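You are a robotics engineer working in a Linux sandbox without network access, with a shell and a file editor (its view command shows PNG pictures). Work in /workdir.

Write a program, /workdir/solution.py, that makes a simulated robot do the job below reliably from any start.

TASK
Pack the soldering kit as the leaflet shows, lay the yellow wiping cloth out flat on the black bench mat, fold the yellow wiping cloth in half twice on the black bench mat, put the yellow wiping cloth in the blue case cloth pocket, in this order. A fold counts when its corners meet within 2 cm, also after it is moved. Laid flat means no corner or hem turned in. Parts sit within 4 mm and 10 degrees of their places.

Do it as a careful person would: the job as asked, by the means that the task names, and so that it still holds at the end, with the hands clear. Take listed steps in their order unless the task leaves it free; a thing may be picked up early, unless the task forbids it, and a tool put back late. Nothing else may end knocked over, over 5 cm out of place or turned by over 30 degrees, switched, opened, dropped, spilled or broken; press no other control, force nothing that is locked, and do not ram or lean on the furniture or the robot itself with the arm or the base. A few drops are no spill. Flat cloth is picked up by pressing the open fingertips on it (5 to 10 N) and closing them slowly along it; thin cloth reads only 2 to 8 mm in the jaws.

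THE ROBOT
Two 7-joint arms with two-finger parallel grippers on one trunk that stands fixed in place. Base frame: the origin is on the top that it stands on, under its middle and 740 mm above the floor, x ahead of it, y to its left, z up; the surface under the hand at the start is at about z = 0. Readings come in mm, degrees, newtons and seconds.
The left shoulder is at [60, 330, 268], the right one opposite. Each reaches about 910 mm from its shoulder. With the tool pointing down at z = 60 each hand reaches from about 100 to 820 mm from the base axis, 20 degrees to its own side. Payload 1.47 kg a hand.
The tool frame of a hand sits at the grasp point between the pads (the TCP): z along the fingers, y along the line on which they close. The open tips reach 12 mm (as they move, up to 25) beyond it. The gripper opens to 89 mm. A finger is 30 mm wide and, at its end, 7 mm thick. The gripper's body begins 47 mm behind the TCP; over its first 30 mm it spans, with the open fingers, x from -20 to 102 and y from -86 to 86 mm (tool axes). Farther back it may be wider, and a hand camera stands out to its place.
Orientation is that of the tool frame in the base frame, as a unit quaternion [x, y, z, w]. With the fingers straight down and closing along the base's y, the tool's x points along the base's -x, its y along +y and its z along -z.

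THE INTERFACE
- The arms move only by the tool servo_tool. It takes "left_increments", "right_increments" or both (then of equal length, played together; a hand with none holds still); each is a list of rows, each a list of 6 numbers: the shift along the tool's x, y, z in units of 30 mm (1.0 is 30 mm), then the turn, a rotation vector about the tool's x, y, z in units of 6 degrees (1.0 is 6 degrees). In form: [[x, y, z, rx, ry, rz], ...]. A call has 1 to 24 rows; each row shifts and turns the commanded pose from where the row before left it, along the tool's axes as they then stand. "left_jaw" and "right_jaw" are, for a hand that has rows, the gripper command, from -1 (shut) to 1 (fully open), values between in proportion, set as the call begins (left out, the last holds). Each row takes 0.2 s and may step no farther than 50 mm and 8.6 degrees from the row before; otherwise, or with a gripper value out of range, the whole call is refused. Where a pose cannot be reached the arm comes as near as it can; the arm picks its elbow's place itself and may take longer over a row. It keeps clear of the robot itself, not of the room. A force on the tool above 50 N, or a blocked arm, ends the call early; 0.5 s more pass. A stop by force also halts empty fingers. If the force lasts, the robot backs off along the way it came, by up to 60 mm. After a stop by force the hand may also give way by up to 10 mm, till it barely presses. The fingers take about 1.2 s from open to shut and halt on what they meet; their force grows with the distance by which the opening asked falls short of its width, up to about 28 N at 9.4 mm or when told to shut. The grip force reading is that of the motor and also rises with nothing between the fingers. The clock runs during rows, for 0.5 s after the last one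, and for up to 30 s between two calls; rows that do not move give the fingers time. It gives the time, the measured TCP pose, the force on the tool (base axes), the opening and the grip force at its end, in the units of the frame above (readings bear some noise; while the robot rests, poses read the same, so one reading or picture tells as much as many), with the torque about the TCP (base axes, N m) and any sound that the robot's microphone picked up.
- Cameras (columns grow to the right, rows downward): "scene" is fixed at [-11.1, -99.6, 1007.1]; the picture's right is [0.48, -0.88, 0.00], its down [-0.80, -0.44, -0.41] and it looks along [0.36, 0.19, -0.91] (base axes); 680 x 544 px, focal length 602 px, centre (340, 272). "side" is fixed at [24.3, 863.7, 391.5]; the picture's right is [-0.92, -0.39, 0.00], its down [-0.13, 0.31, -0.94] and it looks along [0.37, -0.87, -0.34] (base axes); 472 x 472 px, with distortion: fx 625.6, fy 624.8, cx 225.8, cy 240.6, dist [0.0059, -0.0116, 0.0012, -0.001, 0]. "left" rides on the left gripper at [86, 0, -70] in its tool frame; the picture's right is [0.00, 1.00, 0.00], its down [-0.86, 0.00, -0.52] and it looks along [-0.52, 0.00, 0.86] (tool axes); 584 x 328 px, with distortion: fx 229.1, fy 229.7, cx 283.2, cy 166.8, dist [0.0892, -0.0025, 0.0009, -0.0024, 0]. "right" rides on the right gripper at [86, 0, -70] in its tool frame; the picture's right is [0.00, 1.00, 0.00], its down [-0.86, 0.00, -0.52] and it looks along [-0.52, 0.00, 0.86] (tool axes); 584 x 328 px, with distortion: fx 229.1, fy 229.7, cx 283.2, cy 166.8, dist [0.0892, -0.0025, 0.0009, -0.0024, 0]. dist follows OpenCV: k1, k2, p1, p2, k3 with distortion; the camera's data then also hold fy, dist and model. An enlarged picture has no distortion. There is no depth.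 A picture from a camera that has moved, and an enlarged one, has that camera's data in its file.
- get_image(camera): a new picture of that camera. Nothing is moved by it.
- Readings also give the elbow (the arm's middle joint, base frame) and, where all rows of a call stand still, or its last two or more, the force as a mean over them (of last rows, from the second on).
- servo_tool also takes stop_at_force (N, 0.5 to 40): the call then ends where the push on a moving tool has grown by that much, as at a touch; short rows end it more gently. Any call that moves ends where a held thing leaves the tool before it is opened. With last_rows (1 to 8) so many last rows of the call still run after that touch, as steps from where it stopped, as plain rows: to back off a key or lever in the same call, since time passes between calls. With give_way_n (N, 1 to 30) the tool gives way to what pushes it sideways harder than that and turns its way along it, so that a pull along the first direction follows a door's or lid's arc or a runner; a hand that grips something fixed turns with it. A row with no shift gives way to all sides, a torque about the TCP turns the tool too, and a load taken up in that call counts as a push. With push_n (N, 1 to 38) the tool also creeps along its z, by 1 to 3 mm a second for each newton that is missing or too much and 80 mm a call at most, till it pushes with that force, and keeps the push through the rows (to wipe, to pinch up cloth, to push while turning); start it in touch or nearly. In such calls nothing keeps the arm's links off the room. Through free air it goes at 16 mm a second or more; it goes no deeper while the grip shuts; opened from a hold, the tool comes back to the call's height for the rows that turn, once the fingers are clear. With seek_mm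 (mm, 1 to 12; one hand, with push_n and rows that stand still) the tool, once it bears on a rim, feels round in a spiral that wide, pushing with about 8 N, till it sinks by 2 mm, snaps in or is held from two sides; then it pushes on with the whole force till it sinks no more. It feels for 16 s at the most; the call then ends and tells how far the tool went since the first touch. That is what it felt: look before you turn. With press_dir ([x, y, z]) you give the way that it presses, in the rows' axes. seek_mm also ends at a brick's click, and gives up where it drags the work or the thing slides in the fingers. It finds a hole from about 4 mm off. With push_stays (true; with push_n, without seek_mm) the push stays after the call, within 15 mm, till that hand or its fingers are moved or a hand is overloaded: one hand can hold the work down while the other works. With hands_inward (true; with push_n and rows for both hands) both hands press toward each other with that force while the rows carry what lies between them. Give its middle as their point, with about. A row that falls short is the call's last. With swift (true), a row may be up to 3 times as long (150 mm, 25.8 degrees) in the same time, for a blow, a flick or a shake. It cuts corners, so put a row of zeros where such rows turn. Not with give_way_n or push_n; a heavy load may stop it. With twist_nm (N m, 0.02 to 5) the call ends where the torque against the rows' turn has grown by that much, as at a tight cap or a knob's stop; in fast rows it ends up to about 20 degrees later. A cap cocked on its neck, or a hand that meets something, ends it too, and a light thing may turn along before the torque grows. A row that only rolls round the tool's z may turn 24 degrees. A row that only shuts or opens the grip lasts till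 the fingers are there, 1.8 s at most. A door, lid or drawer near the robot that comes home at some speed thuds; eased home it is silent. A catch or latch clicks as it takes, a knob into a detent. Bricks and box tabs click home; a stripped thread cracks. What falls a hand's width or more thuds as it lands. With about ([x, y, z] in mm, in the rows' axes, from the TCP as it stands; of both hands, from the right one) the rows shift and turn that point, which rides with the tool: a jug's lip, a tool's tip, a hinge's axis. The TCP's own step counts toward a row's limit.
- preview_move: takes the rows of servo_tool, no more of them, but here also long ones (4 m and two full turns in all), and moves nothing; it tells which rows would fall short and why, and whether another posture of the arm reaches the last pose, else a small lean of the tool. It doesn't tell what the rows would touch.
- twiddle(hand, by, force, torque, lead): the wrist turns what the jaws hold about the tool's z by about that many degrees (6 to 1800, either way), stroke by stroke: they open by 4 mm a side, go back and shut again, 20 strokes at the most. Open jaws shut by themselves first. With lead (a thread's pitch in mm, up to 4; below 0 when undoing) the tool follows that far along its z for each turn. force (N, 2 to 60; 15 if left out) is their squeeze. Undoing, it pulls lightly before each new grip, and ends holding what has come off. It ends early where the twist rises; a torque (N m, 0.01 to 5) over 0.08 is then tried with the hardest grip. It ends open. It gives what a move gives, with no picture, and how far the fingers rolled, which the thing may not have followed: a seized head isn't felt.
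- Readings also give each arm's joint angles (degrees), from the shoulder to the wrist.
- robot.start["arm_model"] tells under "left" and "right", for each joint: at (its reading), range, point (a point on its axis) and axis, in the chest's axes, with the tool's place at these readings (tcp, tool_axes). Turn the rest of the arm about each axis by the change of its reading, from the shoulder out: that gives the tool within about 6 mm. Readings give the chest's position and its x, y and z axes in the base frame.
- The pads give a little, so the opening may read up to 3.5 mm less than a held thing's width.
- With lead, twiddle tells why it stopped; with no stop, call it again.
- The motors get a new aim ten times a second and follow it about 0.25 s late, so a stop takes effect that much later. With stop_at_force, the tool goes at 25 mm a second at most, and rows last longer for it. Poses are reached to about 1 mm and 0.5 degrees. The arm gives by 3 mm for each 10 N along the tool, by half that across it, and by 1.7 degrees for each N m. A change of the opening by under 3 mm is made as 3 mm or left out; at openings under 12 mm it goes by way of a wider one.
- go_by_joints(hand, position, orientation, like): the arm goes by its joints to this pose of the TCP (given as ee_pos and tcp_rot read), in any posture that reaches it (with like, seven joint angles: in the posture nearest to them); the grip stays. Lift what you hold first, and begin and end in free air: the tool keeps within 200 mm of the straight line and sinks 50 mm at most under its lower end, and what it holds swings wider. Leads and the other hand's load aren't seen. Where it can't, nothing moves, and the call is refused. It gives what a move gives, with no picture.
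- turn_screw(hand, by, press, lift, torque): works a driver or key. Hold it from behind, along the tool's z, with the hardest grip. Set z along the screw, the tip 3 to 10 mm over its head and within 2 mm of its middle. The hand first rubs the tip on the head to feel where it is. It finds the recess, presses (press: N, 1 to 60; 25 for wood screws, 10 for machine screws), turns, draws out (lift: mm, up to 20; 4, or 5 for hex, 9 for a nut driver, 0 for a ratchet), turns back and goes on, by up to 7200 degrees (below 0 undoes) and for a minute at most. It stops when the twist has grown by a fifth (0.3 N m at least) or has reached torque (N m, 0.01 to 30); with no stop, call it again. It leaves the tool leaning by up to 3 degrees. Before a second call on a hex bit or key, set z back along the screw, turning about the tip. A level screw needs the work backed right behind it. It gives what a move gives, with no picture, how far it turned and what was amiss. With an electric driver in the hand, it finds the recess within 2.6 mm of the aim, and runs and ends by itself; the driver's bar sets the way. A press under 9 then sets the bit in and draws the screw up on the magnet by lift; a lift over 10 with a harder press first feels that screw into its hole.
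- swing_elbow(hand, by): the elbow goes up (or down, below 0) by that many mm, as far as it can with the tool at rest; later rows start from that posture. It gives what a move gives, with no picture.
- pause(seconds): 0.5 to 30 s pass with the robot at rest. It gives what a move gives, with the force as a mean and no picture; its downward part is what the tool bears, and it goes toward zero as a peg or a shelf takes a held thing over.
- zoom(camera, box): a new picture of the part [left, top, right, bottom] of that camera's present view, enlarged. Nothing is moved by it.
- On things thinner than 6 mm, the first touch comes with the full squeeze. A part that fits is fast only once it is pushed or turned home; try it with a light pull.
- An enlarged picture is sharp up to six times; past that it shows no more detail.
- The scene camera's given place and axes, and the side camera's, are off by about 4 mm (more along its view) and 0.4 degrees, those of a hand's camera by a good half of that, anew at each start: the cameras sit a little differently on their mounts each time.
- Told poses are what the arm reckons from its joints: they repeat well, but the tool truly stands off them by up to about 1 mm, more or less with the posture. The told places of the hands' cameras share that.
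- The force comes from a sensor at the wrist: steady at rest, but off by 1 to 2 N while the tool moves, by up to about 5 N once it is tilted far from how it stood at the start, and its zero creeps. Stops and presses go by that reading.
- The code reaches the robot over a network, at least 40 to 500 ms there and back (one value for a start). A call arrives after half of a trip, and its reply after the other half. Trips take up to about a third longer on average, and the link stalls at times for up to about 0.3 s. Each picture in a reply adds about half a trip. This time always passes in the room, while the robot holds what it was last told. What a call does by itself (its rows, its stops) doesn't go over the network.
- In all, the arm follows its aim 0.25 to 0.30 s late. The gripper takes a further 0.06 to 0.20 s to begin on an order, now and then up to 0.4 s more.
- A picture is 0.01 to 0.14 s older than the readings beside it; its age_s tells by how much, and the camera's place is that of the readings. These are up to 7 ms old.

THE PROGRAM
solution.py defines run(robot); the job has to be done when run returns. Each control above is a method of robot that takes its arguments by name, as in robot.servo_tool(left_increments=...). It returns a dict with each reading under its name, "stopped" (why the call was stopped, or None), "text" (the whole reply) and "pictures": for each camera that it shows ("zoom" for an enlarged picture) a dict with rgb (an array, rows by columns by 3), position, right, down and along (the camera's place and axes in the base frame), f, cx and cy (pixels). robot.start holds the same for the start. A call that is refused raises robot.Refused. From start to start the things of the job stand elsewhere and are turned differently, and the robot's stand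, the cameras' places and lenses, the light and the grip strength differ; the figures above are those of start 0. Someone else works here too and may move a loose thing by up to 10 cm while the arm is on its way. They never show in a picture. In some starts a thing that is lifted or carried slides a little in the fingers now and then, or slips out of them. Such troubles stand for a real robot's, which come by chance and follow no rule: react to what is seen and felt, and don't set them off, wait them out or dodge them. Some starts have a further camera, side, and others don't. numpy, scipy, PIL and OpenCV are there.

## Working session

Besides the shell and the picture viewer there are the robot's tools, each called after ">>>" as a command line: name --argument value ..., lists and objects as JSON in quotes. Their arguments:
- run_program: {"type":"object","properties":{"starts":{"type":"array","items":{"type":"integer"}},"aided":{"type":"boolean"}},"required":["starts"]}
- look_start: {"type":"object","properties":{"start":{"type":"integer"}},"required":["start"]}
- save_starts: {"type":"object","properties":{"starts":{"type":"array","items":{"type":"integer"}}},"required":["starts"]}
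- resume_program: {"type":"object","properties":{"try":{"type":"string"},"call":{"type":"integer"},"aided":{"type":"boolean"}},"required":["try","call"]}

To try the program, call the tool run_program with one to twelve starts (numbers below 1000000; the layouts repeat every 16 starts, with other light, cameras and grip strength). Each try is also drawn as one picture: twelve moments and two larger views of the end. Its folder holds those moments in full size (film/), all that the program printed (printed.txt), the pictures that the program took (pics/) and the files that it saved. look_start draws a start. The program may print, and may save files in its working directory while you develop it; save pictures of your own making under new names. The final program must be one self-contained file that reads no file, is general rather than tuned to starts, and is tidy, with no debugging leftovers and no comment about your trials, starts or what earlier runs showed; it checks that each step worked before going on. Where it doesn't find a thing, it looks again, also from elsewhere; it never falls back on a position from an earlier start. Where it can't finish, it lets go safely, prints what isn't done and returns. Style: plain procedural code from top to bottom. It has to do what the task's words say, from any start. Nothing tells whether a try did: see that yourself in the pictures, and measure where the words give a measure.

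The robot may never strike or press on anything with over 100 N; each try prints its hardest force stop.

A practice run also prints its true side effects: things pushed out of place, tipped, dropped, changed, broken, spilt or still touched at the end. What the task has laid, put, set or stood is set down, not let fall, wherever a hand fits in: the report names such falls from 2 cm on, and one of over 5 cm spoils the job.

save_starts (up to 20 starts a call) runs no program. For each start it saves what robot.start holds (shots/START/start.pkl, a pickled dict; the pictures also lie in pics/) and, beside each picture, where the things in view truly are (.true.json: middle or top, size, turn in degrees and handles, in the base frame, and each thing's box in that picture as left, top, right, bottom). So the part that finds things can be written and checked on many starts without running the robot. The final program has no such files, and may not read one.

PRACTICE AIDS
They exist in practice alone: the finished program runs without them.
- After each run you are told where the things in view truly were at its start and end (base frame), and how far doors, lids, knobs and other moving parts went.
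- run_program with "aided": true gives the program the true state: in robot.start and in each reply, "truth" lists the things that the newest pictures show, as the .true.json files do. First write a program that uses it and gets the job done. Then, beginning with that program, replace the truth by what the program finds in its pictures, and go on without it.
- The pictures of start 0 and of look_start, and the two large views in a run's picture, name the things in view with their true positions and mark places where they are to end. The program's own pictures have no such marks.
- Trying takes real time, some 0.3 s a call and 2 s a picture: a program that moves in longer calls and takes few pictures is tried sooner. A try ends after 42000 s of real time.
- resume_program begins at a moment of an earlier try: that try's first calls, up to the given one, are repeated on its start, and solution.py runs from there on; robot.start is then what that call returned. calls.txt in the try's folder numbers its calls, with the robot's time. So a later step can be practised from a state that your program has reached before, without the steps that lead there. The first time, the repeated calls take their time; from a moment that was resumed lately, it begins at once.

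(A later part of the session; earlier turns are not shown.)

```bash
cd /workdir; for s in 0 1 2; do echo == $s; grep -v "cannot" runs/009_start$s/log.txt | cut -c1-170; done
```

```text
== 0
[  92  30.2 #14] calibrate scene 0.94 [-1.3 -1.3  6.1]
[ 122  40.1 #18] calibrate right 0.95 [-0.2  1.9  5.1]
[ 122  40.1 #18] case [345.3 329.3   0. ] -0.06 [array([-1.3, -1.3,  6.1]), array([-1. , -2.6,  1.1]), array([-0.2,  1.9,  5.1])]
[ 176  50.6 #23] missing []
[ 203  50.6 #25] gel bottle left 0.0 [418.6 153.3  66.5  15.    0.    0. ] [315.4 342.3  68.5  14.9   0.    0. ] [116, 116, 116]
[ 268  79.8 #33]   gripped 0.73 [ 0.1 -0.5  0. ] 32.3
[ 287  84.7 #35]   carried None 32.3
[ 290  84.7 #36]   in hand 0.51 [ 0.1 -0.8  1. ] [ 0.   0.2 -0. ] at [316.  340.9  90.6]
[ 290  84.7 #36]   in hand 0.51 [ 0.1 -0.8  1. ] [ 0.   0.2 -0. ] at [316.  340.9  90.6]
[ 294  84.7 #37]   case 1.0 [ 0.1  0.1 -0.1]
[ 319  91.6 #40]   lowered False [-0.3  0.5  1.2 -0.1 -0.1  0.1] [-0.3, 0.0, 1.2]
[ 336  95.2 #45] gas can left 0.0 [416.  -82.1  80.9  45.    0.    0. ] [315.4 402.8  82.9  44.9   0.    0. ] [179, 179, 131]
[ 382 112.3 #54]   gripped 0.52 [ 0.4 -1.1  0. ] 39.7
[ 414 121.2 #57]   carried None 39.7
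[ 417 121.2 #58]   in hand 0.61 [ 0.   0.2 -0.9] [-0.  -0.4 -0. ] at [316.5 402.1 103.6]
[ 417 121.2 #58]   in hand 0.51 [ 0.5  0.4 -2.6] [ 0.   2.7 -0. ] at [316.  401.9 101.9]
[ 420 121.2 #59]   case 0.96 [0.1 0.6 0.1]
[ 439 127.8 #62]   lowered False [-0.2 -0.1  0.4  0.2 -0.1  0.1] [-0.4, 0.0, -0.5]
[ 456 131.8 #67] red brush right 1.5 [259.7  81.8  32.8  -2.6 -23.   -0. ] [315.3 271.8  67.6 -90.1  67.    0. ] [128, 128, 116]
[ 522 156.0 #77]   gripped 0.37 [-0.   1.1  0.2] 22.1
[ 557 167.8 #81]   carried None 22.1
[ 559 167.8 #82]   in hand 0.34 [ 0.6 -0.1  0.8] [-0.  -0.2  0. ] at [315.5 291.7 113.1]
[ 559 167.8 #82]   in hand 0.33 [-1.2  0.2 -2.2] [-0.  24.3 -0. ] at [315.7 292.4 115.8]
[ 562 167.8 #83]   case 0.95 [-0.5 -0.5 -2.3]
[ 581 175.5 #86]   lowered False [-0.   0.4 -0.1 -0.2  0.5 -0. ] [0.8, 1.4, 2.3]
[ 595 178.8 #91] blue brush right 2.1 [234.1  24.   32.8   5.1 -23.    0. ] [315.2 228.1  67.6 -90.1  67.    0. ] [176, 176, 116]
[ 657 199.4 #100]   gripped 0.35 [0.  0.8 0.3] 22.1
[ 712 212.6 #104]   carried None 22.1
[ 715 212.6 #105]   in hand 0.47 [-2.1 -0.2  0. ] [ 0.  -2.6 -0. ] at [315.8 250.3 112.1]
[ 715 212.6 #105]   in hand 0.37 [-9.4 -0.2 -8.7] [  0. -13.  -0.] at [315.9 257.3 101.2]
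[ 719 212.6 #106]   case 0.95 [-0.2 -1.  -1.9]
[ 742 219.6 #109]   lowered False [ 0.1  1.3  1.8  0.1 -0.1 -0.2] [-0.8, 2.5, 2.5]
[ 746 220.7 #110]   lowered False [-0.2  1.3  1.7  0.1 -0.1  0.3] [-1.5, 2.9, 5.5]
[ 751 221.9 #111]   lowered False [ 0.3  1.4  1.3 -0.1 -0.3 -0.1] [-1.6, 4.0, 7.9]
[ 770 225.7 #117] tape spool right 0.9 [414.4 -28.4  37.8 -30.    0.    0. ] [253.7 257.   39.8  -0.1   0.    0. ] [166, 166, 70]
[ 822 247.0 #126]   not picked None 54.7
[ 824 247.0 #128] tape spool right 0.9 [410.  -26.1  37.8 -30.    0.    0. ] [253.7 257.   39.8  -0.1   0.    0. ] [166, 166, 70]
[ 830 249.3 #130]   not picked None 54.7
[ 842 249.3 #135] tape spool right 1.7 [342.1  -9.3  37.8  -0.    0.    0. ] [253.7 257.   39.8  -0.1   0.    0. ] [106, 106, 70]
[ 873 264.2 #142]   gripped 0.85 [0.5 0.5 0. ] 40.0
[ 896 271.6 #145]   carried None 40.0
[ 898 271.6 #146]   in hand 0.82 [-0.  -0.3 -0.3] [ 0.  -0.3 -0. ] at [254.1 257.   45.9]
[ 898 271.6 #146]   in hand 0.61 [ 0.3 -0.3  0.7] [ 0.   3.5 -0. ] at [253.4 256.9  46.9]
[ 901 271.6 #147]   case 0.95 [ 0.4  0.5 -1.1]
[ 919 277.4 #150]   lowered False [ 0.1 -0.1 -0.2 -0.1 -0.2  0.1] [0.0, 0.2, 0.2]
[ 976 280.2 #172] solder reel right 4.4 [336.7 143.9  43.1 -15.    0.    0. ] [253.7 325.5  45.1  -0.1   0.    0. ] [183, 183, 75]
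[1011 303.6 #181]   gripped 0.86 [-0.   0.6 -0. ] 45.6
[1030 311.4 #184]   carried None 45.6
[1032 311.4 #185]   in hand 0.8 [-0.3 -0.1  0.6] [ 0.  -0.6 -0. ] at [253.8 326.   55.9]
[1032 311.4 #185]   in hand 0.64 [ 0.3 -0.2  0.9] [-0.   2.1 -0. ] at [253.8 325.8  56.2]
[1035 311.4 #186]   case 0.9 [ 0.1  0.9 -0.3]
[1048 318.2 #189]   lowered False [ 0.4 -0.4  1.  -0.1  0.3  0. ] [-0.1, -0.3, -0.5]
[1165 320.8 #227] NO WAY flux tin
[1167 320.8 #229] olive box right 2.2 [ 223.8  146.6   40.6 -143.7    0.     0. ] [197.1 274.9  42.6 -90.1   0.    0. ] [85, 85, 73]
[1230 356.7 #239]   gripped 0.84 [-0.2  1.   0. ] 31.7
[1249 362.8 #242]   carried None 31.7
[1250 362.8 #243]   in hand 0.82 [0.2 0.1 0.1] [ 0.  -0.7  0. ] at [197.1 274.   48.3]
[1250 362.8 #243]   in hand 0.32 [-1.2 -0.1  0.8] [  0.  -13.9  -0. ] at [196.9 271.6  49.8]
[1253 362.8 #244]   case 0.67 [-0.9 -0.5 -0.7]
[1274 369.4 #247]   lowered True [-0.   0.4 11.  -0.2  0.2  0.2] [0.5, -0.4, 0.7]
[1281 370.9 #248]   lowered True [ 0.5  0.4 10.9 -0.2  0.3 -0.1] [0.5, 0.3, 0.5]
[1287 372.3 #249]   lowered True [-0.1  0.2 11.  -0.1 -0.3  0.2] [0.4, -0.1, -0.3]
[1293 373.5 #251]   in hand 0.83 [-0.2  0.1  0.5] [ 0.   0.2 -0. ] at [196.7 274.7  47.9]
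[1293 373.5 #251]   in hand 0.83 [-0.2  0.1  0.6] [ 0.   0.2 -0. ] at [196.7 274.8  47.9]
[1296 373.5 #252]   case 0.67 [-0.7  0.5 -0.7]
[1319 379.9 #255]   lowered True [-0.   1.  11.1 -0.   0.1 -0.1] [0.2, 0.3, 0.8]
[1326 381.4 #256]   lowered True [-0.1  0.2 10.9 -0.   0.1 -0.1] [0.1, -0.4, 1.4]
[1335 382.9 #257]   lowered True [ 0.1  0.8 11.  -0.   0.3 -0.2] [0.2, 0.3, 0.9]
[1342 384.0 #259]   in hand 0.85 [-0.4 -0.6  0.1] [0.  0.3 0. ] at [196.  273.8  46.8]
[1342 384.0 #259]   in hand 0.84 [-0.4 -0.6  0.2] [ 0.   0.4 -0. ] at [196.  273.9  46.9]
[1344 384.0 #260]   case 0.69 [-1.  -0.6 -0.4]
[1362 390.2 #263]   lowered True [-0.3  0.9 10.7 -0.2  0.4 -0. ] [0.2, -0.6, 0.7]
[1368 391.6 #264]   lowered True [-0.1  1.1 10.8 -0.2  0.2 -0. ] [0.8, 0.1, 0.3]
[1374 393.1 #265]   lowered True [-0.3  1.2 10.7 -0.2  0.2  0.1] [0.4, 0.0, 0.3]
[1377 394.2 #266] LOST olive box 31.7 [195.9 274.1  70.  -90.2  -0.4  -0.1]
== 1
[  78  29.2 #14] calibrate scene 0.93 [-5.5  1.5  6.7]
[ 106  39.0 #18] calibrate right 0.95 [-0.6 -2.4 -4.5]
[ 106  39.0 #18] case [343.7 329.3   0. ] -0.12 [array([-5.5,  1.5,  6.7]), array([0.6, 0.7, 2.5]), array([-0.6, -2.4, -4.5])]
[ 136  48.7 #23] missing []
[ 156  48.7 #25] gel bottle left 0.0 [245.9 -39.1  66.5 105.    0.    0. ] [313.7 342.3  68.5 104.9   0.    0. ] [128, 128, 116]
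[ 206  74.8 #33]   gripped 0.58 [1.2 0.2 0. ] 32.5
[ 236  82.3 #36]   carried None 32.5
[ 238  82.3 #37]   in hand 0.56 [-0.1  0.4 -0.1] [-0.   0.1 -0. ] at [313.3 343.   89.7]
[ 238  82.3 #37]   in hand 0.56 [-0.1  0.4 -0.1] [-0.   0.1 -0. ] at [313.3 343.   89.7]
[ 240  82.3 #38]   case 1.0 [ 0.3  0.3 -0.3]
[ 266  88.9 #41]   lowered False [ 0.4  0.4 -0.1  0.3  0.2  0. ] [0.3, 0.2, 0.0]
[ 284  92.0 #46] gas can left 0.0 [437.2 -12.7  80.9 105.    0.    0. ] [313.8 402.8  82.9 104.9   0.    0. ] [179, 179, 131]
[ 333 108.4 #54]   gripped 0.46 [-0.4 -0.1  0. ] 40.1
[ 364 116.5 #57]   carried None 40.1
[ 366 116.5 #58]   in hand 0.51 [-0.   0.5 -0.1] [ 0.  -0.4  0. ] at [312.9 402.2 105.4]
[ 366 116.5 #58]   in hand 0.43 [ 0.5  0.7 -5.9] [0.  2.6 0. ] at [312.8 401.7  99.8]
[ 369 116.5 #59]   case 1.0 [-0.   0.5 -0. ]
[ 388 122.7 #62]   lowered False [-0.3 -0.2 -0.2 -0.   0.2 -0.1] [0.6, 0.0, -0.2]
[ 402 126.5 #67] red brush right 1.7 [270.6  76.6  32.8  -0.8 -23.    0. ] [313.5 271.8  67.6 -90.1  67.    0. ] [128, 128, 116]
[ 460 149.8 #77]   gripped 0.53 [ 0.  -2.   0.9] 22.0
[ 504 161.2 #81]   carried None 22.0
[ 506 161.2 #82]   in hand 0.36 [ 0.4  1.2 -0.6] [ 0.  -0.5 -0. ] at [311.9 292.  112.5]
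[ 506 161.2 #82]   in hand 0.3 [1.7 0.1 1.5] [ 0.  24.4 -0. ] at [310.9 289.4 120.3]
[ 509 161.2 #83]   case 0.99 [ 0.1 -1.4 -0.9]
[ 530 167.7 #86]   lowered False [ 0.1  0.3  0.1  0.   0.1 -0.1] [0.2, 2.8, 0.4]
[ 542 170.8 #91] blue brush right 1.5 [285.2  23.3  32.8  -3.6 -23.    0. ] [313.4 228.1  67.6 -90.1  67.    0. ] [176, 176, 116]
[ 580 189.2 #100]   gripped 0.32 [ 0.  -1.4 -0.9] 22.0
[ 623 201.3 #104]   carried None 22.0
[ 625 201.3 #105]   in hand 0.44 [-1.2  0.4  0.9] [-0. -2.  0.] at [312.5 248.9 111.9]
[ 625 201.3 #105]   in hand 0.52 [ 6.8  0.5 -1.8] [-0.   6.4  0. ] at [312.6 241.  111. ]
[ 629 201.3 #106]   case 0.94 [ 0.3 -1.7 -0.8]
[ 649 207.8 #109]   lowered False [-0.5  1.1  0.4 -0.   0.   0.4] [0.9, 3.4, 0.1]
[ 669 210.9 #114] tape spool right 0.8 [328.2 136.9  37.8 -15.    0.    0. ] [251.9 257.   39.8  -0.1   0.    0. ] [178, 178, 70]
[ 723 228.8 #123]   gripped 0.82 [ 0.5 -1.5  0. ] 40.5
[ 752 235.9 #126]   carried None 40.5
[ 754 235.9 #127]   in hand 0.8 [-0.  -0.3 -0. ] [-0.  -0.1 -0. ] at [253.3 254.6  46.5]
[ 754 235.9 #127]   in hand 0.8 [-0.  -0.3 -0. ] [-0.  -0.1 -0. ] at [253.3 254.6  46.5]
[ 756 235.9 #128]   case 0.94 [ 0.8 -1.7 -1.1]
[ 768 241.3 #131]   lowered False [ 0.   0.5  0.7  0.1  0.2 -0.1] [0.2, 0.6, 0.1]
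[ 809 243.8 #153] solder reel right 4.3 [228.9 133.   43.1 -15.    0.    0. ] [252.  325.5  45.1  -0.1   0.    0. ] [99, 99, 75]
[ 844 261.9 #161]   gripped 0.75 [-0.4 -2.   0. ] 45.2
[ 861 267.6 #164]   carried None 45.2
[ 863 267.6 #165]   in hand 0.75 [-0.5 -0.3 -2.7] [-0.  -0.6 -0. ] at [251.8 323.4  54. ]
[ 863 267.6 #165]   in hand 0.53 [ 0.3 -0.3 -1.7] [ 0.   4.1 -0. ] at [251.5 323.4  55. ]
[ 866 267.6 #166]   case 0.96 [ 0.7 -1.4 -0.7]
[ 882 272.9 #169]   lowered False [ 0.3  0.   0.1  0.   0.4 -0.2] [0.6, 0.7, -2.6]
[ 969 275.6 #201] NO WAY flux tin
[ 973 275.6 #204] olive box right 1.3 [147.4 138.2  40.6 -98.4   0.    0. ] [195.3 275.   42.6 -90.1   0.    0. ] [73, 73, 73]
[1008 303.7 #214]   gripped 0.6 [ 1.1 -0.2  0. ] 32.5
[1018 307.7 #216]   carried None 32.5
[1020 307.7 #217]   in hand 0.59 [ 0.1 -0.  -0.1] [ 0.  -0.2 -0. ] at [194.7 274.8  47.6]
[1020 307.7 #217]   in hand 0.3 [ 0.5  0.  -6.6] [  0.  -13.1  -0. ] at [194.8 270.7  41.5]
[1022 307.7 #218]   case 0.92 [-0.3  0.8 -0.8]
[1037 313.5 #221]   lowered True [ 0.2 -0.5 10.9  0.1  0.1 -0.1] [0.0, 0.1, 0.4]
[1042 314.9 #222]   lowered True [ 0.3  0.4 10.9  0.1  0.1 -0.1] [0.1, 0.3, 0.7]
[1047 316.2 #223]   lowered True [ 0.1  0.3 10.9  0.1  0.1 -0.1] [0.1, 0.1, 0.5]
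[1052 317.2 #225]   in hand 0.68 [ 0.  -0.3  0.3] [-0.   0.1 -0. ] at [195.3 274.7  47.3]
[1052 317.2 #225]   in hand 0.68 [-0.  -0.3  0.4] [ 0.   0.2 -0. ] at [195.3 274.7  47.5]
[1054 317.2 #226]   case 0.9 [-0.3  0.5 -1. ]
[1076 323.1 #229]   lowered False [ 0.1  0.1  0.4  0.3  0.3 -0.4] [0.0, 0.6, -0.9]
[1142 326.2 #254] NO WAY abrasive block
== 2
[  83  29.8 #14] calibrate scene 0.96 [-4.7 -1.8  8.8]
[ 109  39.5 #18] calibrate right 0.94 [ 1.2 -3.3  4.9]
[ 109  39.5 #18] case [344.4 330.8   0. ] -0.15 [array([-4.7, -1.8,  8.8]), array([ 0.6,  1.7, -3.7]), array([ 1.2, -3.3,  4.9])]
[ 147  49.2 #23] missing []
[ 168  49.2 #25] gel bottle left 0.0 [299.7 159.4  66.5  75.    0.    0. ] [314.5 343.9  68.5  74.9   0.    0. ] [116, 116, 116]
[ 223  77.1 #33]   gripped 0.57 [-0.5  0.3  0. ] 32.8
[ 240  81.7 #35]   carried None 32.8
[ 243  81.7 #36]   in hand 0.72 [0.  0.1 0.6] [-0.   0.8  0. ] at [313.6 343.6  90.9]
[ 243  81.7 #36]   in hand 0.72 [0.  0.1 0.6] [-0.   0.8  0. ] at [313.6 343.6  90.9]
[ 246  81.7 #37]   case 1.0 [ 0.3  0.3 -0.3]
[ 268  88.2 #40]   lowered False [-0.3  0.5  0.7 -0.1  0.1 -0.3] [0.0, -0.1, -0.2]
[ 288  91.7 #45] gas can left 0.0 [351.8 -42.9  80.9  75.    0.    0. ] [314.6 404.4  82.9  74.9   0.    0. ] [179, 179, 131]
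[ 332 107.8 #54]   gripped 0.27 [0.4 0.2 0. ] 40.0
[ 360 116.4 #57]   carried None 40.0
[ 362 116.4 #58]   in hand 0.36 [-0.1  0.2  1.2] [-0.  -0.1  0. ] at [314.8 403.6 106. ]
[ 362 116.4 #58]   in hand 0.37 [-0.1  0.2  1.1] [-0.  -0.1 -0. ] at [314.8 403.6 105.9]
[ 365 116.4 #59]   case 0.98 [ 0.2  0.7 -0.6]
[ 382 123.1 #62]   lowered False [ 0.1  0.3  1.4 -0.1 -0.   0.4] [-0.1, -0.1, 2.6]
[ 395 126.5 #67] red brush right 1.0 [264.7  72.   32.8 -14.  -23.    0. ] [314.3 273.4  67.6 -90.1  67.    0. ] [128, 128, 116]
[ 460 150.6 #77]   gripped 0.32 [ 0.  -0.6 -0.7] 22.1
[ 497 161.9 #81]   carried None 22.1
[ 499 161.9 #82]   in hand 0.36 [-0.2  0.5 -1.3] [ 0.  -0.8  0. ] at [314.1 293.5 109.2]
[ 499 161.9 #82]   in hand 0.3 [ -6.2   0.3 -14. ] [ 0.  24.8  0. ] at [313.9 298.7 102.1]
[ 502 161.9 #83]   case 0.97 [ 0.1 -1.4  0.2]
[ 518 168.3 #86]   lowered False [ 0.7  0.1 -0.1  0.2 -0.1  0.2] [-0.6, 0.5, 0.2]
[ 531 171.5 #91] blue brush right 1.6 [235.2 -12.8  32.8  -2.2 -23.    0. ] [314.2 229.7  67.6 -90.1  67.    0. ] [176, 176, 116]
[ 578 191.3 #100]   gripped 0.39 [ 0.  -0.3  0.5] 22.1
[ 598 196.9 #102]   carried stopped in row 10 (right hand): the held thing left the tool; the commanded pose is now the measured one 10.9
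[ 598 196.9 #102] LOST blue brush 10.9 [258.6  58.8 175.6 -28.4   3.3   0.1]
[ 636 204.8 #109] blue brush right 0.9 [234.1  58.9  32.8 -24.1 -23.    0. ] [314.2 229.7  67.6 -90.1  67.    0. ] [176, 176, 116]
[ 691 226.4 #117]   gripped 0.31 [ 0.  -0.8  0.9] 22.1
[ 728 237.9 #121]   carried None 22.1
[ 730 237.9 #122]   in hand 0.45 [-2.6  0.9 -1.3] [ 0.  -3.3  0. ] at [313.8 251.3 109.7]
[ 730 237.9 #122]   in hand 0.47 [-2.3  0.8 -3.7] [ 0.  -2.6 -0. ] at [313.7 251.  107.3]
[ 733 237.9 #123]   case 0.94 [ 0.  -2.5  0.6]
[ 748 244.4 #126]   lowered False [0.6 1.4 1.9 0.3 0.5 0.2] [-0.3, 3.5, 1.6]
[ 751 245.5 #127]   lowered False [ 0.2  1.1  1.2 -0.2  0.   0.1] [0.3, 5.0, 2.0]
[ 764 249.1 #132] tape spool right 0.8 [427.   -4.3  37.8 -15.    0.    0. ] [252.7 258.7  39.8  -0.1   0.    0. ] [178, 178, 70]
[ 805 267.3 #141]   gripped 0.8 [ 0.2 -0.4  0. ] 40.8
[ 823 273.5 #143]   carried stopped in row 12 (right hand): the held thing left the tool; the commanded pose is now the measured one 30.1
[ 823 273.5 #143] LOST tape spool 30.1 [265.2 238.1 177.1  -1.3  -0.1   0.1]
[ 850 282.4 #150] tape spool left 1.1 [292.5 176.6  37.8  60.    0.    0. ] [252.7 258.7  39.8  -0.1   0.    0. ] [94, 94, 70]
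[ 886 299.6 #158]   gripped 0.81 [ 0.   0.6 -0. ] 40.3
[ 910 306.1 #161]   carried None 40.3
[ 913 306.1 #162]   in hand 0.68 [-0.3 -0.1 -1.2] [ 0.  -0.3 -0. ] at [252.9 258.6  45.2]
[ 913 306.1 #162]   in hand 0.7 [-0.3 -0.1 -1.3] [ 0.  -0.3 -0. ] at [252.9 258.6  45.1]
[ 916 306.1 #163]   case 0.9 [-0.4 -1.8 -0.2]
[ 936 311.8 #166]   lowered False [ 0.3 -0.  -0.  -0.2  0.   0.1] [3.0, 0.1, 1.4]
[ 949 314.6 #171] solder reel left 0.8 [394.  160.5  43.1  15.    0.    0. ] [252.8 327.2  45.1  -0.1   0.    0. ] [183, 183, 75]
[ 978 330.3 #180]   gripped 0.86 [-0.5  0.8 -0. ] 45.6
[ 996 338.2 #183]   carried None 45.6
[ 997 338.2 #184]   in hand 0.8 [-0.3  0.   0.3] [ 0.  -0.7 -0. ] at [252.6 327.4  54.6]
[ 997 338.2 #184]   in hand 0.59 [0.4 0.1 0.7] [0.  2.4 0. ] at [252.6 327.5  55. ]
[1000 338.2 #185]   case 0.94 [-0.6 -1.1 -0.3]
[1013 344.3 #188]   lowered False [-0.3 -0.3  0.7  0.   0.1 -0.1] [0.3, 0.1, -0.9]
[1022 347.0 #193] flux tin left 1.4 [387.   68.1  39.3  15.    0.    0. ] [253.  400.6  41.3  14.9   0.    0. ] [179, 179, 71]
[1062 362.7 #202]   gripped 0.4 [-1.5  0.5 -0. ] 51.5
[1096 371.4 #205]   carried None 51.5
[1098 371.4 #206]   in hand 0.79 [ 0.1 -0.   1. ] [ 0.  -0.6  0. ] at [251.6 401.3  51.7]
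[1098 371.4 #206]   in hand 0.72 [ 0.6 -0.1 -0.1] [-0. -4.  0.] at [252.8 401.5  50.5]
[1101 371.4 #207]   case 0.91 [-0.8 -1.  -0.8]
[1120 377.2 #210]   lowered False [-0.2 -0.2  0.3 -0.3 -0.1  0.1] [0.3, 0.4, -0.6]
[1135 380.4 #215] olive box right 1.7 [196.9 146.2  40.6 -27.5   0.    0. ] [196.1 276.6  42.6 -90.1   0.    0. ] [73, 73, 73]
[1199 403.6 #226]   gripped 0.75 [ 0.6 -1.1  0. ] 31.7
[1213 408.8 #228]   carried None 31.7
[1214 408.8 #229]   in hand 0.75 [0.4 0.4 0.2] [ 0.  -0.5 -0. ] at [195.5 277.5  47.6]
[1214 408.8 #229]   in hand 0.76 [0.4 0.4 0.2] [ 0.  -0.5 -0. ] at [195.5 277.5  47.6]
[1217 408.8 #230]   case 0.89 [-0.7 -0.7 -1.1]
[1237 415.0 #233]   lowered True [ 0.8  1.  11.5  0.3  0.6  0.1] [-0.6, 0.1, 0.5]
[1244 416.4 #234]   lowered True [ 0.5  0.8 11.5 -0.4  0.5 -0. ] [-0.8, -0.9, 0.5]
[1250 417.8 #235]   lowered True [ 0.7  1.  11.6  0.3  0.4  0.2] [0.0, -0.4, 1.0]
[1256 419.1 #237]   in hand 0.75 [-0.  -0.2 -0.1] [ 0.  0. -0.] at [194.5 275.2  47.1]
[1256 419.1 #237]   in hand 0.75 [-0.  -0.2 -0.1] [ 0.  0. -0.] at [194.5 275.2  47.1]
[1258 419.1 #238]   case 0.89 [-0.7 -0.8 -1.1]
[1278 425.2 #241]   lowered True [ 0.3  1.  11.6  0.4  0.2  0.2] [-0.8, 0.3, 0.6]
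[1285 426.6 #242]   lowered True [ 0.   0.3 11.7 -0.1 -0.   0.3] [-0.5, -0.3, 0.5]
[1290 428.1 #243]   lowered True [ 0.3  0.8 11.4  0.   0.5  0.2] [-0.7, 0.6, 0.4]
[1297 429.2 #245]   in hand 0.76 [-0.1  0.3  0.5] [-0.   0.1  0. ] at [195.3 275.4  46.9]
[1297 429.2 #245]   in hand 0.76 [-0.1  0.3  0.5] [-0.   0.1 -0. ] at [195.3 275.4  46.9]
[1299 429.2 #246]   case 0.88 [-0.5 -0.9 -0.9]
[1313 435.2 #249]   lowered True [-0.2  0.8 11.8 -0.1 -0.1 -0.2] [-0.6, -0.6, 0.4]
[1319 436.6 #250]   lowered True [ 0.2 -0.2 10.8 -0.1  0.2 -0.1] [-0.7, 0.2, -0.9]
[1324 438.0 #251]   lowered False [ 0.1 -0.   1.   0.1  0.1 -0.1] [-0.2, -0.4, -1.4]
[1380 441.1 #277] NO WAY abrasive block
```

```bash
cd /workdir && for s in 3 4 5 6 7 9 11 13 15; do echo == $s; grep -v -e "cannot" -e "in hand" -e "  case" -e gripped -e "carried None" -e "lowered False" -e calibrate -e "\] case" runs/009_start$s/log.txt | cut -c13-150; done; grep -e "^#24[5-8] " runs/009_start0/spy.txt | cut -c1-700
```

```text
== 3
#33] missing ['tape spool', 'olive box']
#108] NO WAY gel bottle
#137] gas can left 0.8 [395.1 127.3  80.9   0.    0.    0. ] [313.6 502.8  82.9  15.6   0.    0. ] [179, 179, 131]
#153]   lowered True [ 0.3  0.7 29.8  0.1 -0.1  0.8] [0.4, 0.0, -0.7]
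#169] NO WAY red brush
#177] blue brush right 3.1 [274.9 103.6  32.   -4.2 -15.    0. ] [ 310.4  329.5   64.9 -104.4   75.     0. ] [125, 125, 113]
#291] NO WAY tape spool
#331] solder reel left 3.9 [420.4 265.8  43.7  15.   12.    0. ] [255.6 425.5  45.7  15.6  12.    0. ] [196, 196, 76]
#385] flux tin left 3.1 [362.5  20.8  39.3 -15.    0.    0. ] [252.  498.1  41.3   0.6   0.    0. ] [179, 179, 71]
#448] NO WAY olive box
#480] NO WAY abrasive block
== 4
#23] missing []
#25] gel bottle left 0.0 [236.2 138.9  66.5  30.    0.    0. ] [315.3 343.3  68.5  30.2   0.    0. ] [116, 116, 116]
#45] gas can left 0.0 [437.4 117.5  80.9  45.    0.    0. ] [315.1 403.8  82.9  45.2   0.    0. ] [179, 179, 131]
#67] red brush right 1.1 [277.3  68.5  32.8  -8.1 -23.   -0. ] [315.5 272.7  67.6 -89.8  67.    0. ] [128, 128, 116]
#86]   lowered True [-0.9  0.6 36.8 -0.1 -0.2 -0.4] [0.7, -1.2, -1.0]
#87]   lowered True [-0.6  0.6 36.5 -0.  -0.1 -0.3] [0.5, -1.1, -1.2]
#88]   lowered True [-1.3  0.6 35.6 -0.  -0.1 -0.3] [0.7, -0.7, -1.5]
#94]   lowered True [-0.9  0.6 34.3 -0.   0.2  0.1] [0.9, -0.7, -1.1]
#95]   lowered True [-0.3 -0.5 33.4 -0.   0.2  0.2] [1.1, -0.9, -1.7]
#96]   lowered True [-0.3  1.6 33.   0.  -0.  -0.3] [0.8, -1.0, -1.4]
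#102]   lowered True [-0.1  0.7 30.7  0.1  0.2  0.1] [1.0, -1.0, -1.4]
#103]   lowered True [ 0.4  0.6 29.7  0.1  0.2  0.2] [1.1, -1.0, -1.2]
#104]   lowered True [ 0.4  0.5 29.1  0.2  0.3  0.3] [1.0, -0.8, -1.5]
#105] LOST red brush 22.1 [316.8 272.1 115.6 -90.1  42.5  -0.7]
== 5
#30] missing ['gas can']
#68] gel bottle left 0.8 [ 377.8 -118.6   66.5    0.     0.     0. ] [314.3 192.2  68.5  14.9   0.    0. ] [128, 128, 116]
#192] NOT PACKED gas can
#204] NO WAY red brush
#216] NO WAY blue brush
#224] tape spool left 0.8 [309.5  -7.2  37.8  15.    0.    0. ] [252.4 107.   39.8  -0.1   0.    0. ] [94, 94, 70]
#248] solder reel left 0.8 [398.6 -11.1  43.1  15.    0.    0. ] [252.6 175.5  45.1  -0.1   0.    0. ] [135, 135, 75]
#332] NO WAY flux tin
#337] olive box left 2.7 [193.3  25.2  40.6 165.7   0.    0. ] [195.9 124.9  42.6  89.9   0.    0. ] [73, 73, 73]
#353]   lowered True [-0.1  0.1 11.5 -0.2  0.4 -0.1] [-0.1, -0.5, -0.8]
#354]   lowered True [ 0.8 -0.7 10.6 -0.2  0.2 -0.5] [0.1, -0.3, -1.2]
#355]   lowered True [ 0.3 -0.6 10.8 -0.1  0.4 -0.3] [0.0, -0.2, -1.0]
#361]   lowered True [-0.7 -0.7 10.9 -0.2 -0.5  0.2] [-0.5, -0.3, -0.9]
#362]   lowered True [ 0.4 -1.1  9.7 -0.2 -0.3  0.1] [0.0, -0.3, -0.8]
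#363]   lowered True [-0.5 -0.8  9.6 -0.2 -0.2  0.1] [-0.3, 0.6, 1.2]
#369]   lowered True [ 0.2 -0.   9.2  0.1 -0.3 -0.1] [-0.2, 0.0, -0.2]
#370]   lowered True [ 0.2  0.1  8.8  0.1 -0.3 -0.1] [0.2, -0.4, -0.5]
#371]   lowered True [ 0.3 -0.3  8.2  0.1 -0.3 -0.1] [-0.4, -0.4, -0.2]
#372] LOST olive box 31.7 [195.8 124.6  72.1  90.3  -2.6  -0. ]
== 6
#23] missing []
#25] gel bottle left 0.0 [399.7  43.6  66.5  75.    0.    0. ] [316.2 342.7  68.5  74.7   0.    0. ] [128, 128, 116]
#46] gas can left 0.0 [426.6 -41.7  80.9  75.    0.    0. ] [316.5 403.2  82.9  74.7   0.    0. ] [179, 179, 131]
#68] red brush right 3.6 [296.1  80.6  32.8  -1.3 -23.    0. ] [315.9 272.2  67.6 -90.3  67.    0. ] [128, 128, 116]
#92] blue brush right 1.7 [293.1  29.6  32.8  -0.2 -23.    0. ] [315.7 228.5  67.6 -90.3  67.    0. ] [176, 176, 116]
#117] tape spool right 0.7 [232.5 -68.6  37.8 -15.    0.    0. ] [254.2 257.6  39.8  -0.3   0.    0. ] [82, 82, 70]
#151] solder reel right 4.4 [394.7 152.4  43.1 -15.    0.    0. ] [254.5 326.1  45.1  -0.3   0.    0. ] [183, 183, 75]
#196] NO WAY flux tin
#198] olive box right 2.3 [ 295.4  144.4   40.6 -148.9    0.     0. ] [197.7 275.7  42.6 -90.3   0.    0. ] [97, 97, 73]
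#216]   lowered True [ 0.7  0.2 10.7 -0.   0.2 -0.1] [0.4, 0.1, 0.4]
#217]   lowered True [ 0.5  0.6 10.8 -0.1  0.  -0.1] [0.1, 0.0, 0.5]
#218]   lowered True [ 0.8 -0.4 10.8 -0.1  0.1  0. ] [0.5, -0.5, 0.7]
#224]   lowered True [-0.4  0.3 10.5  0.2  0.2  0.1] [0.2, 0.1, -0.2]
#225]   lowered True [ 0.3  1.2 10.7  0.2 -0.1  0. ] [0.3, 0.4, 0.0]
#226]   lowered True [ 0.   0.5 10.7  0.2  0.2  0. ] [0.7, 0.6, 0.1]
#258] NO WAY abrasive block
== 7
#23] missing []
#25] gel bottle left 0.0 [315.  140.3  66.5  15.    0.    0. ] [314.1 342.5  68.5  14.8   0.    0. ] [116, 116, 116]
#45] gas can left 0.0 [411.2  35.5  80.9  45.    0.    0. ] [314.3 403.   82.9  44.8   0.    0. ] [179, 179, 131]
#67] red brush right 1.7 [270.6  75.4  32.8  -0.3 -23.   -0. ] [313.8 272.   67.6 -90.2  67.    0. ] [128, 128, 116]
#91] blue brush right 1.9 [297.7  25.7  32.8   2.4 -23.    0. ] [313.7 228.3  67.6 -90.2  67.    0. ] [176, 176, 116]
#114] tape spool right 0.8 [422.6 114.7  37.8 -15.    0.    0. ] [252.2 257.3  39.8  -0.2   0.    0. ] [178, 178, 70]
#148] solder reel right 4.4 [192.8 128.3  43.1 -15.    0.    0. ] [252.4 325.8  45.1  -0.2   0.    0. ] [99, 99, 75]
#195] NO WAY flux tin
#197] olive box right 1.3 [254.1 147.7  40.6 -88.    0.    0. ] [195.6 275.3  42.6 -90.2   0.    0. ] [85, 85, 73]
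#214]   lowered True [ 0.1  0.5 10.4 -0.1  0.2 -0.2] [0.2, -0.5, 1.4]
#215]   lowered True [ 0.3  0.7 10.4  0.1  0.2 -0.1] [0.5, -1.2, 1.0]
#216]   lowered True [-0.1  0.7 10.5  0.1  0.1  0.2] [0.5, -0.2, 1.0]
#222]   lowered True [-0.   1.  10.4 -0.1 -0.1 -0.3] [0.6, 0.2, 1.2]
#223]   lowered True [ 0.2  0.6 10.3  0.3  0.2 -0. ] [0.7, -1.2, 1.5]
#224]   lowered True [-0.4  0.7 10.3 -0.1  0.2 -0. ] [0.4, 0.0, 0.9]
#230]   lowered True [-0.3  1.4 10.1 -0.3  0.6 -0.1] [-0.1, -1.1, 1.2]
#231]   lowered True [ 0.2  1.  10.1 -0.2  0.6 -0.1] [0.5, 0.0, 0.6]
#232]   lowered True [-0.5  0.5 10.3 -0.1  0.3  0. ] [0.3, -0.9, 1.0]
#233] LOST olive box 31.2 [195.6 273.9  72.7 -90.   -0.7  -0.1]
== 9
#23] missing []
#25] gel bottle left 0.0 [443.1 145.4  66.5  30.    0.    0. ] [314.7 342.7  68.5  30.2   0.    0. ] [116, 116, 116]
#45] gas can left 0.0 [422.7  76.3  80.9  60.    0.    0. ] [314.4 403.2  82.9  60.2   0.    0. ] [179, 179, 131]
#67] red brush right 1.9 [268.9  73.2  32.8   2.4 -23.    0. ] [315.  272.2  67.6 -89.8  67.    0. ] [128, 128, 116]
#91] blue brush right 1.0 [283.4  16.   32.8 -11.5 -23.    0. ] [315.2 228.5  67.6 -89.8  67.    0. ] [176, 176, 116]
#115] tape spool right 0.8 [ 346.8 -104.5   37.8  -15.     0.     0. ] [253.5 257.1  39.8   0.2   0.    0. ] [94, 94, 70]
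#154] solder reel right 4.4 [350.9 159.9  43.1 -15.    0.    0. ] [253.2 325.6  45.1   0.2   0.    0. ] [183, 183, 75]
#209] NO WAY flux tin
#211] olive box right 1.3 [205.9 135.2  40.6 -96.2   0.    0. ] [196.8 274.6  42.6 -89.8   0.    0. ] [73, 73, 73]
#252] NO WAY abrasive block
== 11
#22] missing []
#71] NO WAY gel bottle
#144] NO WAY gas can
#144] NO WAY red brush
#156] NO WAY blue brush
#223] NO WAY tape spool
#225] solder reel left 0.7 [431.3 -89.1  43.1  15.    0.    0. ] [252.9 124.5  45.1   0.4   0.    0. ] [99, 99, 75]
#255] flux tin left 2.4 [ 386.  -164.3   39.3   60.     0.     0. ] [252.4 197.9  41.3  15.4   0.    0. ] [107, 107, 71]
#276] olive box left 0.3 [266.5 -50.1  40.6  45.3   0.    0. ] [196.7  73.4  42.6  90.4   0.    0. ] [73, 73, 73]
#291]   lowered True [ 0.1 -1.1 10.7 -0.2  0.3  0.1] [-0.5, -0.4, -0.9]
#292]   lowered True [-0.4 -0.5 10.3 -0.4  0.1 -0.1] [-0.4, -0.1, -1.5]
#293]   lowered True [-0.1 -0.7 10.1 -0.4  0.3 -0. ] [-0.8, 0.1, 0.2]
#338] NO WAY abrasive block
== 13
#23] missing []
#25] gel bottle left 0.0 [410.1 128.7  66.5  45.    0.    0. ] [314.  343.6  68.5  45.    0.    0. ] [116, 116, 116]
#45] gas can left 0.0 [249.9 138.2  80.9  45.    0.    0. ] [314.  404.1  82.9  45.    0.    0. ] [179, 179, 131]
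#67] red brush right 1.8 [284.8  70.9  32.8   0.5 -23.    0. ] [314.  273.   67.6 -90.   67.    0. ] [128, 128, 116]
#91] blue brush right 1.8 [282.8  -4.1  32.8   0.3 -23.    0. ] [314.  229.3  67.6 -90.   67.    0. ] [176, 176, 116]
#114] tape spool right 0.8 [153.1  47.9  37.8 -15.    0.    0. ] [252.4 258.2  39.8  -0.    0.    0. ] [82, 82, 70]
#154] solder reel right 4.5 [357.4 -71.2  43.1 -15.    0.    0. ] [252.4 326.7  45.1  -0.    0.    0. ] [183, 183, 75]
#171]   lowered True [ 0.9  0.7 12.7 -0.  -0.1  0.1] [0.5, -0.1, -1.6]
#172]   lowered True [ 0.4  0.9 12.6 -0.  -0.2  0.4] [0.4, -0.1, -2.1]
#173]   lowered True [ 0.2  0.5 12.4 -0.  -0.2 -0. ] [0.5, -0.6, -0.9]
#190] LOST solder reel 46.0 [250.8 326.1  70.4   0.3  -6.4  -0. ]
== 15
#19] missing []
#21] gel bottle left 0.0 [457.9  17.4  66.5  60.    0.    0. ] [314.8 244.   68.5  60.1   0.    0. ] [116, 116, 116]
#41] gas can left 0.0 [ 439.  -141.3   80.9   60.     0.     0. ] [314.7 304.5  82.9  60.1   0.    0. ] [179, 179, 131]
#69] red brush left 6.2 [268.1 -22.9  32.8  -7.6 -23.   -0. ] [334.7 193.4  67.6   0.1  67.    0. ] [188, 188, 116]
#99] blue brush left 9.4 [235.5 -79.   32.8   5.1 -23.    0. ] [295.8 144.5  67.6 195.1  67.    0. ] [140, 140, 116]
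#123] tape spool left 0.8 [204.3  39.4  37.8  15.    0.    0. ] [253.3 158.5  39.8   0.1   0.    0. ] [82, 82, 70]
#146] solder reel left 0.8 [392.6 -36.2  43.1  15.    0.    0. ] [253.2 227.   45.1   0.1   0.    0. ] [183, 183, 75]
#235] NO WAY flux tin
#272] olive box left 6.2 [ 263.8 -186.9   39.9   78.1   25.     0. ] [202.  176.2  41.9   0.1  25.    0. ] [84, 84, 72]
#301] abrasive block left 2.9 [296.9  51.2  41.2   5.3 -20.    0. ] [196.5 273.1  43.2  90.1 -20.    0. ] [181, 181, 73]
#317]   lowered True [-0.   0.1  8.1 -0.1 -0.1  0.4] [-0.1, -0.2, -0.3]
#318]   lowered True [ 0.7  0.1  5.7 -0.1 -0.1  0.4] [-0.1, -0.2, -0.3]
#319]   lowered True [ 0.2  0.4  4.6 -0.1 -0.2  0.3] [-0.1, 0.0, -0.4]
#325]   lowered True [-0.5  0.5  6.2  0.2  0.2  0. ] [0.0, 0.0, -0.6]
#326]   lowered True [ 0.2 -0.9  2.9 -0.   0.1  0.2] [0.0, 0.1, -0.5]
#245 servo_tool real 6.6 sim 365.9 {'right_increments': 1, 'stop_at_force': 4} time: 365.9 | left_ee_pos: [331.6, 590.2, 350.0] | left_tcp_rot: [-0.259, 0.966, 0.002, -0.004] | left_force: [-0.3, -0.2, 0.4] | left_ft_torque: [0.02, -0.05, 0.0] | left_opening: 46.7 | left_grasp_force: 0.1 | left_joint angles: [33.2, -41.6, -52.0, 114.2, -31.8, 94.3, -163.0] | left_elbow: [-60.0, 458.0, 508.8] | right_ee_pos: [196.0, 275.8, 60.9] | right_tcp_rot: [0.706, 0.708, 0.005, -0.003] | right_force: [0.2, 0.2, -0.9] | right_ft_torque: [-0.03, 0.03, 0.0] | right_opening: 31.7 | right_grasp_force: 28.1 | right_joint angles: [87.5, 40.2, -12.8, 89.2, 10.4, 51.2, -19.0] | right_elbow: [82.2, -103.1, 459.1]
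#246 servo_tool real 7.4 sim 367.8 {'right_increments': 5, 'stop_at_force': 4} time: 367.8 | left_ee_pos: [331.7, 590.2, 350.0] | left_tcp_rot: [-0.259, 0.966, 0.002, -0.004] | left_force: [-0.4, -0.1, 0.5] | left_ft_torque: [0.0, -0.07, -0.01] | left_opening: 46.7 | left_grasp_force: 0.0 | left_joint angles: [33.2, -41.6, -52.0, 114.2, -31.8, 94.3, -163.0] | left_elbow: [-60.0, 458.0, 508.8] | right_ee_pos: [196.0, 276.7, 56.5] | right_tcp_rot: [0.706, 0.708, 0.006, -0.005] | right_force: [0.4, 0.6, 0.0] | right_ft_torque: [-0.01, 0.04, -0.01] | right_opening: 31.7 | right_grasp_force: 27.7 | right_joint angles: [88.4, 40.8, -14.0, 89.3, 11.9, 50.5, -20.0] | right_elbow: [79.1, -101.0, 457.
#247 servo_tool real 7.1 sim 369.4 {'right_increments': 1, 'stop_at_force': 8} time: 369.4 | left_ee_pos: [331.6, 590.2, 350.0] | left_tcp_rot: [-0.259, 0.966, 0.002, -0.004] | left_force: [-0.3, -0.2, 0.5] | left_ft_torque: [0.02, -0.05, -0.01] | left_opening: 46.7 | left_grasp_force: 0.0 | left_joint angles: [33.2, -41.6, -52.0, 114.2, -31.8, 94.3, -163.0] | left_elbow: [-60.0, 458.0, 508.8] | right_ee_pos: [195.7, 276.3, 56.5] | right_tcp_rot: [0.708, 0.706, 0.007, -0.004] | right_force: [0.5, -0.4, 0.7] | right_ft_torque: [-0.01, 0.05, -0.01] | right_opening: 31.7 | right_grasp_force: 27.8 | right_joint angles: [88.4, 40.6, -13.9, 89.6, 11.7, 50.3, -19.3] | right_elbow: [79.1, -101.0, 45
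#248 servo_tool real 6.1 sim 370.9 {'right_increments': 1, 'stop_at_force': 8} time: 370.9 | left_ee_pos: [331.6, 590.2, 350.0] | left_tcp_rot: [-0.259, 0.966, 0.002, -0.004] | left_force: [-0.3, -0.2, 0.5] | left_ft_torque: [0.02, -0.06, 0.0] | left_opening: 46.7 | left_grasp_force: 0.0 | left_joint angles: [33.2, -41.6, -52.0, 114.2, -31.8, 94.3, -163.0] | left_elbow: [-60.0, 458.0, 508.8] | right_ee_pos: [196.2, 276.3, 56.4] | right_tcp_rot: [0.708, 0.706, 0.006, -0.006] | right_force: [0.5, 0.3, 0.5] | right_ft_torque: [0.05, 0.04, -0.02] | right_opening: 31.7 | right_grasp_force: 27.3 | right_joint angles: [88.0, 40.6, -13.5, 89.5, 11.6, 50.3, -19.5] | right_elbow: [80.1, -100.9, 457.0]
```

```bash
cd /workdir && grep cannot runs/009_start0/log.txt | sed 's/(1 is at the shoulder)//; s/would fall short//; s/ degrees about the base axes//; s/posture reaches the last pose from here//' | cut -c20-420 | awk 'NR%3==1' | head -24
```

```text
  cannot left [[331, 590, 350, 29, 0, 0], [414, -28, 350, 15, 0, 0], [414, -28, 97, 15, 0, 0], [414, -28, 37, 15, 0, 0]] [33.2, -41.6, -52.0, 114.2, -31.8, 94.3, -162.9] left hand : row 3, 4 (row 3: the arm would meet the other arm; short by 113.0 mm and 0.0 degrees; no clear ; it does with the tool turned by [-8.0, 29.0, 0.0])
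  cannot left [[331, 590, 350, 30, 0, 0], [342, -9, 350, 45, 0, 0], [342, -9, 97, 45, 0, 0], [342, -9, 37, 45, 0, 0]] [33.2, -41.6, -52.0, 114.2, -31.8, 94.3, -162.9] left hand : row 2, 3, 4 (row 2: the arm would meet the other arm; short by 39.0 mm and 1.0 degrees; no clear ; it does with the tool turned by [-11.0, -11.0, 0.0])
  cannot left [[331, 590, 350, 30, 0, 0], [336, 143, 350, 45, 0, 0], [336, 143, 103, 45, 0, 0], [336, 143, 43, 45, 0, 0]] [33.2, -41.6, -52.0, 114.2, -31.8, 94.3, -162.9] left hand : row 2, 3, 4 (row 2: the arm would meet the other arm; short by 46.0 mm and 2.0 degrees; no clear ; it does with the tool turned by [-11.0, 11.0, 0.0])
  cannot left [[331, 590, 350, 30, 0, 0], [336, 143, 350, 90, 0, 0], [336, 143, 103, 90, 0, 0], [336, 143, 43, 90, 0, 0]] [33.2, -41.6, -52.0, 114.2, -31.8, 94.3, -162.9] left hand : row 2, 3, 4 (row 2: the arm would meet the other arm; short by 68.0 mm and 10.0 degrees; no clear ; it does with the tool turned by [-11.0, 11.0, 0.0])
  cannot left [[331, 590, 350, 30, 0, 0], [336, 143, 350, 120, 0, 0], [336, 143, 103, 120, 0, 0], [336, 143, 43, 120, 0, 0]] [33.2, -41.6, -52.0, 114.2, -31.8, 94.3, -162.9] left hand : row 3, 4, 5 (row 3: the arm would meet the other arm; short by 75.0 mm and 15.0 degrees; no clear ; it does with the tool turned by [-7.0, 13.0, 0.0])
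  cannot left [[331, 590, 350, 30, 0, 0], [336, 143, 350, -15, 0, 0], [336, 143, 103, -15, 0, 0], [336, 143, 43, -15, 0, 0]] [33.2, -41.6, -52.0, 114.2, -31.8, 94.3, -162.9] left hand : row 2, 3, 4 (row 2: the arm would meet the other arm; short by 73.0 mm and 7.0 degrees; no clear ; it does with the tool turned by [-15.0, 26.0, 0.0])
  cannot left [[331, 590, 350, 30, 0, 0], [336, 143, 350, 195, 0, 0], [336, 143, 103, 195, 0, 0], [336, 143, 43, 195, 0, 0]] [33.2, -41.6, -52.0, 114.2, -31.8, 94.3, -162.9] left hand : row 4, 5, 6 (row 4: the arm would meet the other arm; short by 76.0 mm and 28.0 degrees; no clear ; it does with the tool turned by [-13.0, 8.0, 0.0])
  cannot left [[331, 590, 350, 30, 0, 0], [388, 41, 350, 15, 0, 0], [388, 41, 99, 15, 0, 0], [388, 41, 39, 15, 0, 0]] [33.2, -41.6, -52.0, 114.2, -31.8, 94.3, -162.9] left hand : row 2 (row 2: the arm would meet the other arm; short by 7.0 mm and 0.0 degrees; another posture of the arm reaches the last pose)
  cannot left [[331, 590, 350, 30, 0, 0], [490, 225, 350, 22, 0, 0], [388, 41, 350, 15, 0, 0], [388, 41, 99, 15, 0, 0], [388, 41, 39, 15, 0, 0], [388, 41, 179, 15, 0, 0], [253, 398, 179, 0, 0, 0], [253, 398, 71, 0, 0, 0], [253, 398, 41, 0, 0, 0]] [33.2, -41.6, -52.0, 114.2, -31.8, 94.3, -162.9] left hand : row 7, 8, 9 (row 7: the arm would meet the other arm; short by 273.0 mm and 10.0 degrees; no 
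  cannot left [[331, 590, 350, 30, 0, 0], [391, 42, 350, 15, 12, 0], [391, 42, 99, 15, 12, 0], [391, 42, 39, 15, 12, 0], [391, 42, 191, 15, 12, 0], [256, 399, 191, 14, 12, 0], [256, 399, 71, 14, 12, 0], [256, 399, 41, 14, 12, 0]] [33.2, -41.6, -52.0, 114.2, -31.8, 94.3, -162.9] left hand : row 6, 7, 8 (row 6: the arm would meet the other arm; short by 228.0 mm and 0.0 degrees; another posture of th
  cannot left [[331, 590, 350, 30, 0, 0], [388, 41, 350, 105, 0, 0], [388, 41, 99, 105, 0, 0], [388, 41, 39, 105, 0, 0], [388, 41, 179, 105, 0, 0], [253, 398, 179, 149, 0, 0], [253, 398, 71, 149, 0, 0], [253, 398, 41, 149, 0, 0]] [33.2, -41.6, -52.0, 114.2, -31.8, 94.3, -162.9] left hand : row 7, 8, 9 (row 7: the arm would meet the other arm; short by 285.0 mm and 33.0 degrees; no clear ; it does w
  cannot left [[331, 590, 350, 30, 0, 0], [387, 44, 350, 105, 11, 0], [387, 44, 99, 105, 11, 0], [387, 44, 39, 105, 11, 0], [387, 44, 191, 105, 11, 0], [251, 399, 191, 164, 12, 0], [251, 399, 71, 164, 12, 0], [251, 399, 41, 164, 12, 0]] [33.2, -41.6, -52.0, 114.2, -31.8, 94.3, -162.9] left hand : row 7, 8, 9 (row 7: the arm would meet the other arm; short by 345.0 mm and 54.0 degrees; another postu
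  cannot left [[331, 590, 350, 30, 0, 0], [391, 42, 350, 15, 12, 0], [391, 42, 99, 15, 12, 0], [391, 42, 39, 15, 12, 0], [391, 42, 191, 15, 12, 0], [256, 398, 191, -15, 12, 0], [256, 398, 71, -15, 12, 0], [256, 398, 41, -15, 12, 0]] [33.2, -41.6, -52.0, 114.2, -31.8, 94.3, -162.9] left hand : row 6, 7, 8 (row 6: the arm would meet the other arm; short by 233.0 mm and 18.0 degrees; no clear ; it doe
  cannot left [[331, 590, 350, 30, 0, 0], [388, 48, 350, 89, 28, 0], [388, 48, 101, 89, 28, 0], [388, 48, 41, 89, 28, 0]] [33.2, -41.6, -52.0, 114.2, -31.8, 94.3, -162.9] left hand : row 4, 5 (row 4: the arm would meet the other arm; short by 87.0 mm and 0.0 degrees; another posture of the arm reaches the last pose)
  cannot left [[331, 590, 350, 30, 0, 0], [390, 47, 350, 75, 27, 0], [390, 47, 101, 75, 27, 0], [390, 47, 41, 75, 27, 0], [390, 47, 205, 75, 27, 0], [247, 398, 205, 179, 28, 0], [247, 398, 73, 179, 28, 0], [247, 398, 43, 179, 28, 0]] [33.2, -41.6, -52.0, 114.2, -31.8, 94.3, -162.9] left hand : row 7, 8, 9, 10 (row 7: the arm would meet the other arm; short by 135.0 mm and 37.0 degrees; no clear ; i
  cannot left [[331, 590, 350, 30, 0, 0], [387, 44, 350, 105, 11, 0], [387, 44, 99, 105, 11, 0], [387, 44, 39, 105, 11, 0], [387, 44, 191, 105, 11, 0], [251, 400, 191, 149, 11, 0], [251, 400, 71, 149, 11, 0], [251, 400, 41, 149, 11, 0]] [33.2, -41.6, -52.0, 114.2, -31.8, 94.3, -162.9] left hand : row 7, 8, 9 (row 7: the arm would meet the other arm; short by 342.0 mm and 40.0 degrees; no clear ; it
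  cannot left [[331, 590, 350, 30, 0, 0], [390, 47, 350, 75, 27, 0], [390, 47, 101, 75, 27, 0], [390, 47, 41, 75, 27, 0], [390, 47, 205, 75, 27, 0], [388, 194, 205, 119, 28, 0], [247, 400, 205, 164, 28, 0], [247, 400, 73, 164, 28, 0], [247, 400, 43, 164, 28, 0]] [33.2, -41.6, -52.0, 114.2, -31.8, 94.3, -162.9] left hand : row 7, 8, 9, 10 (row 7: the arm would meet the other arm; short by 55.0 mm an
```

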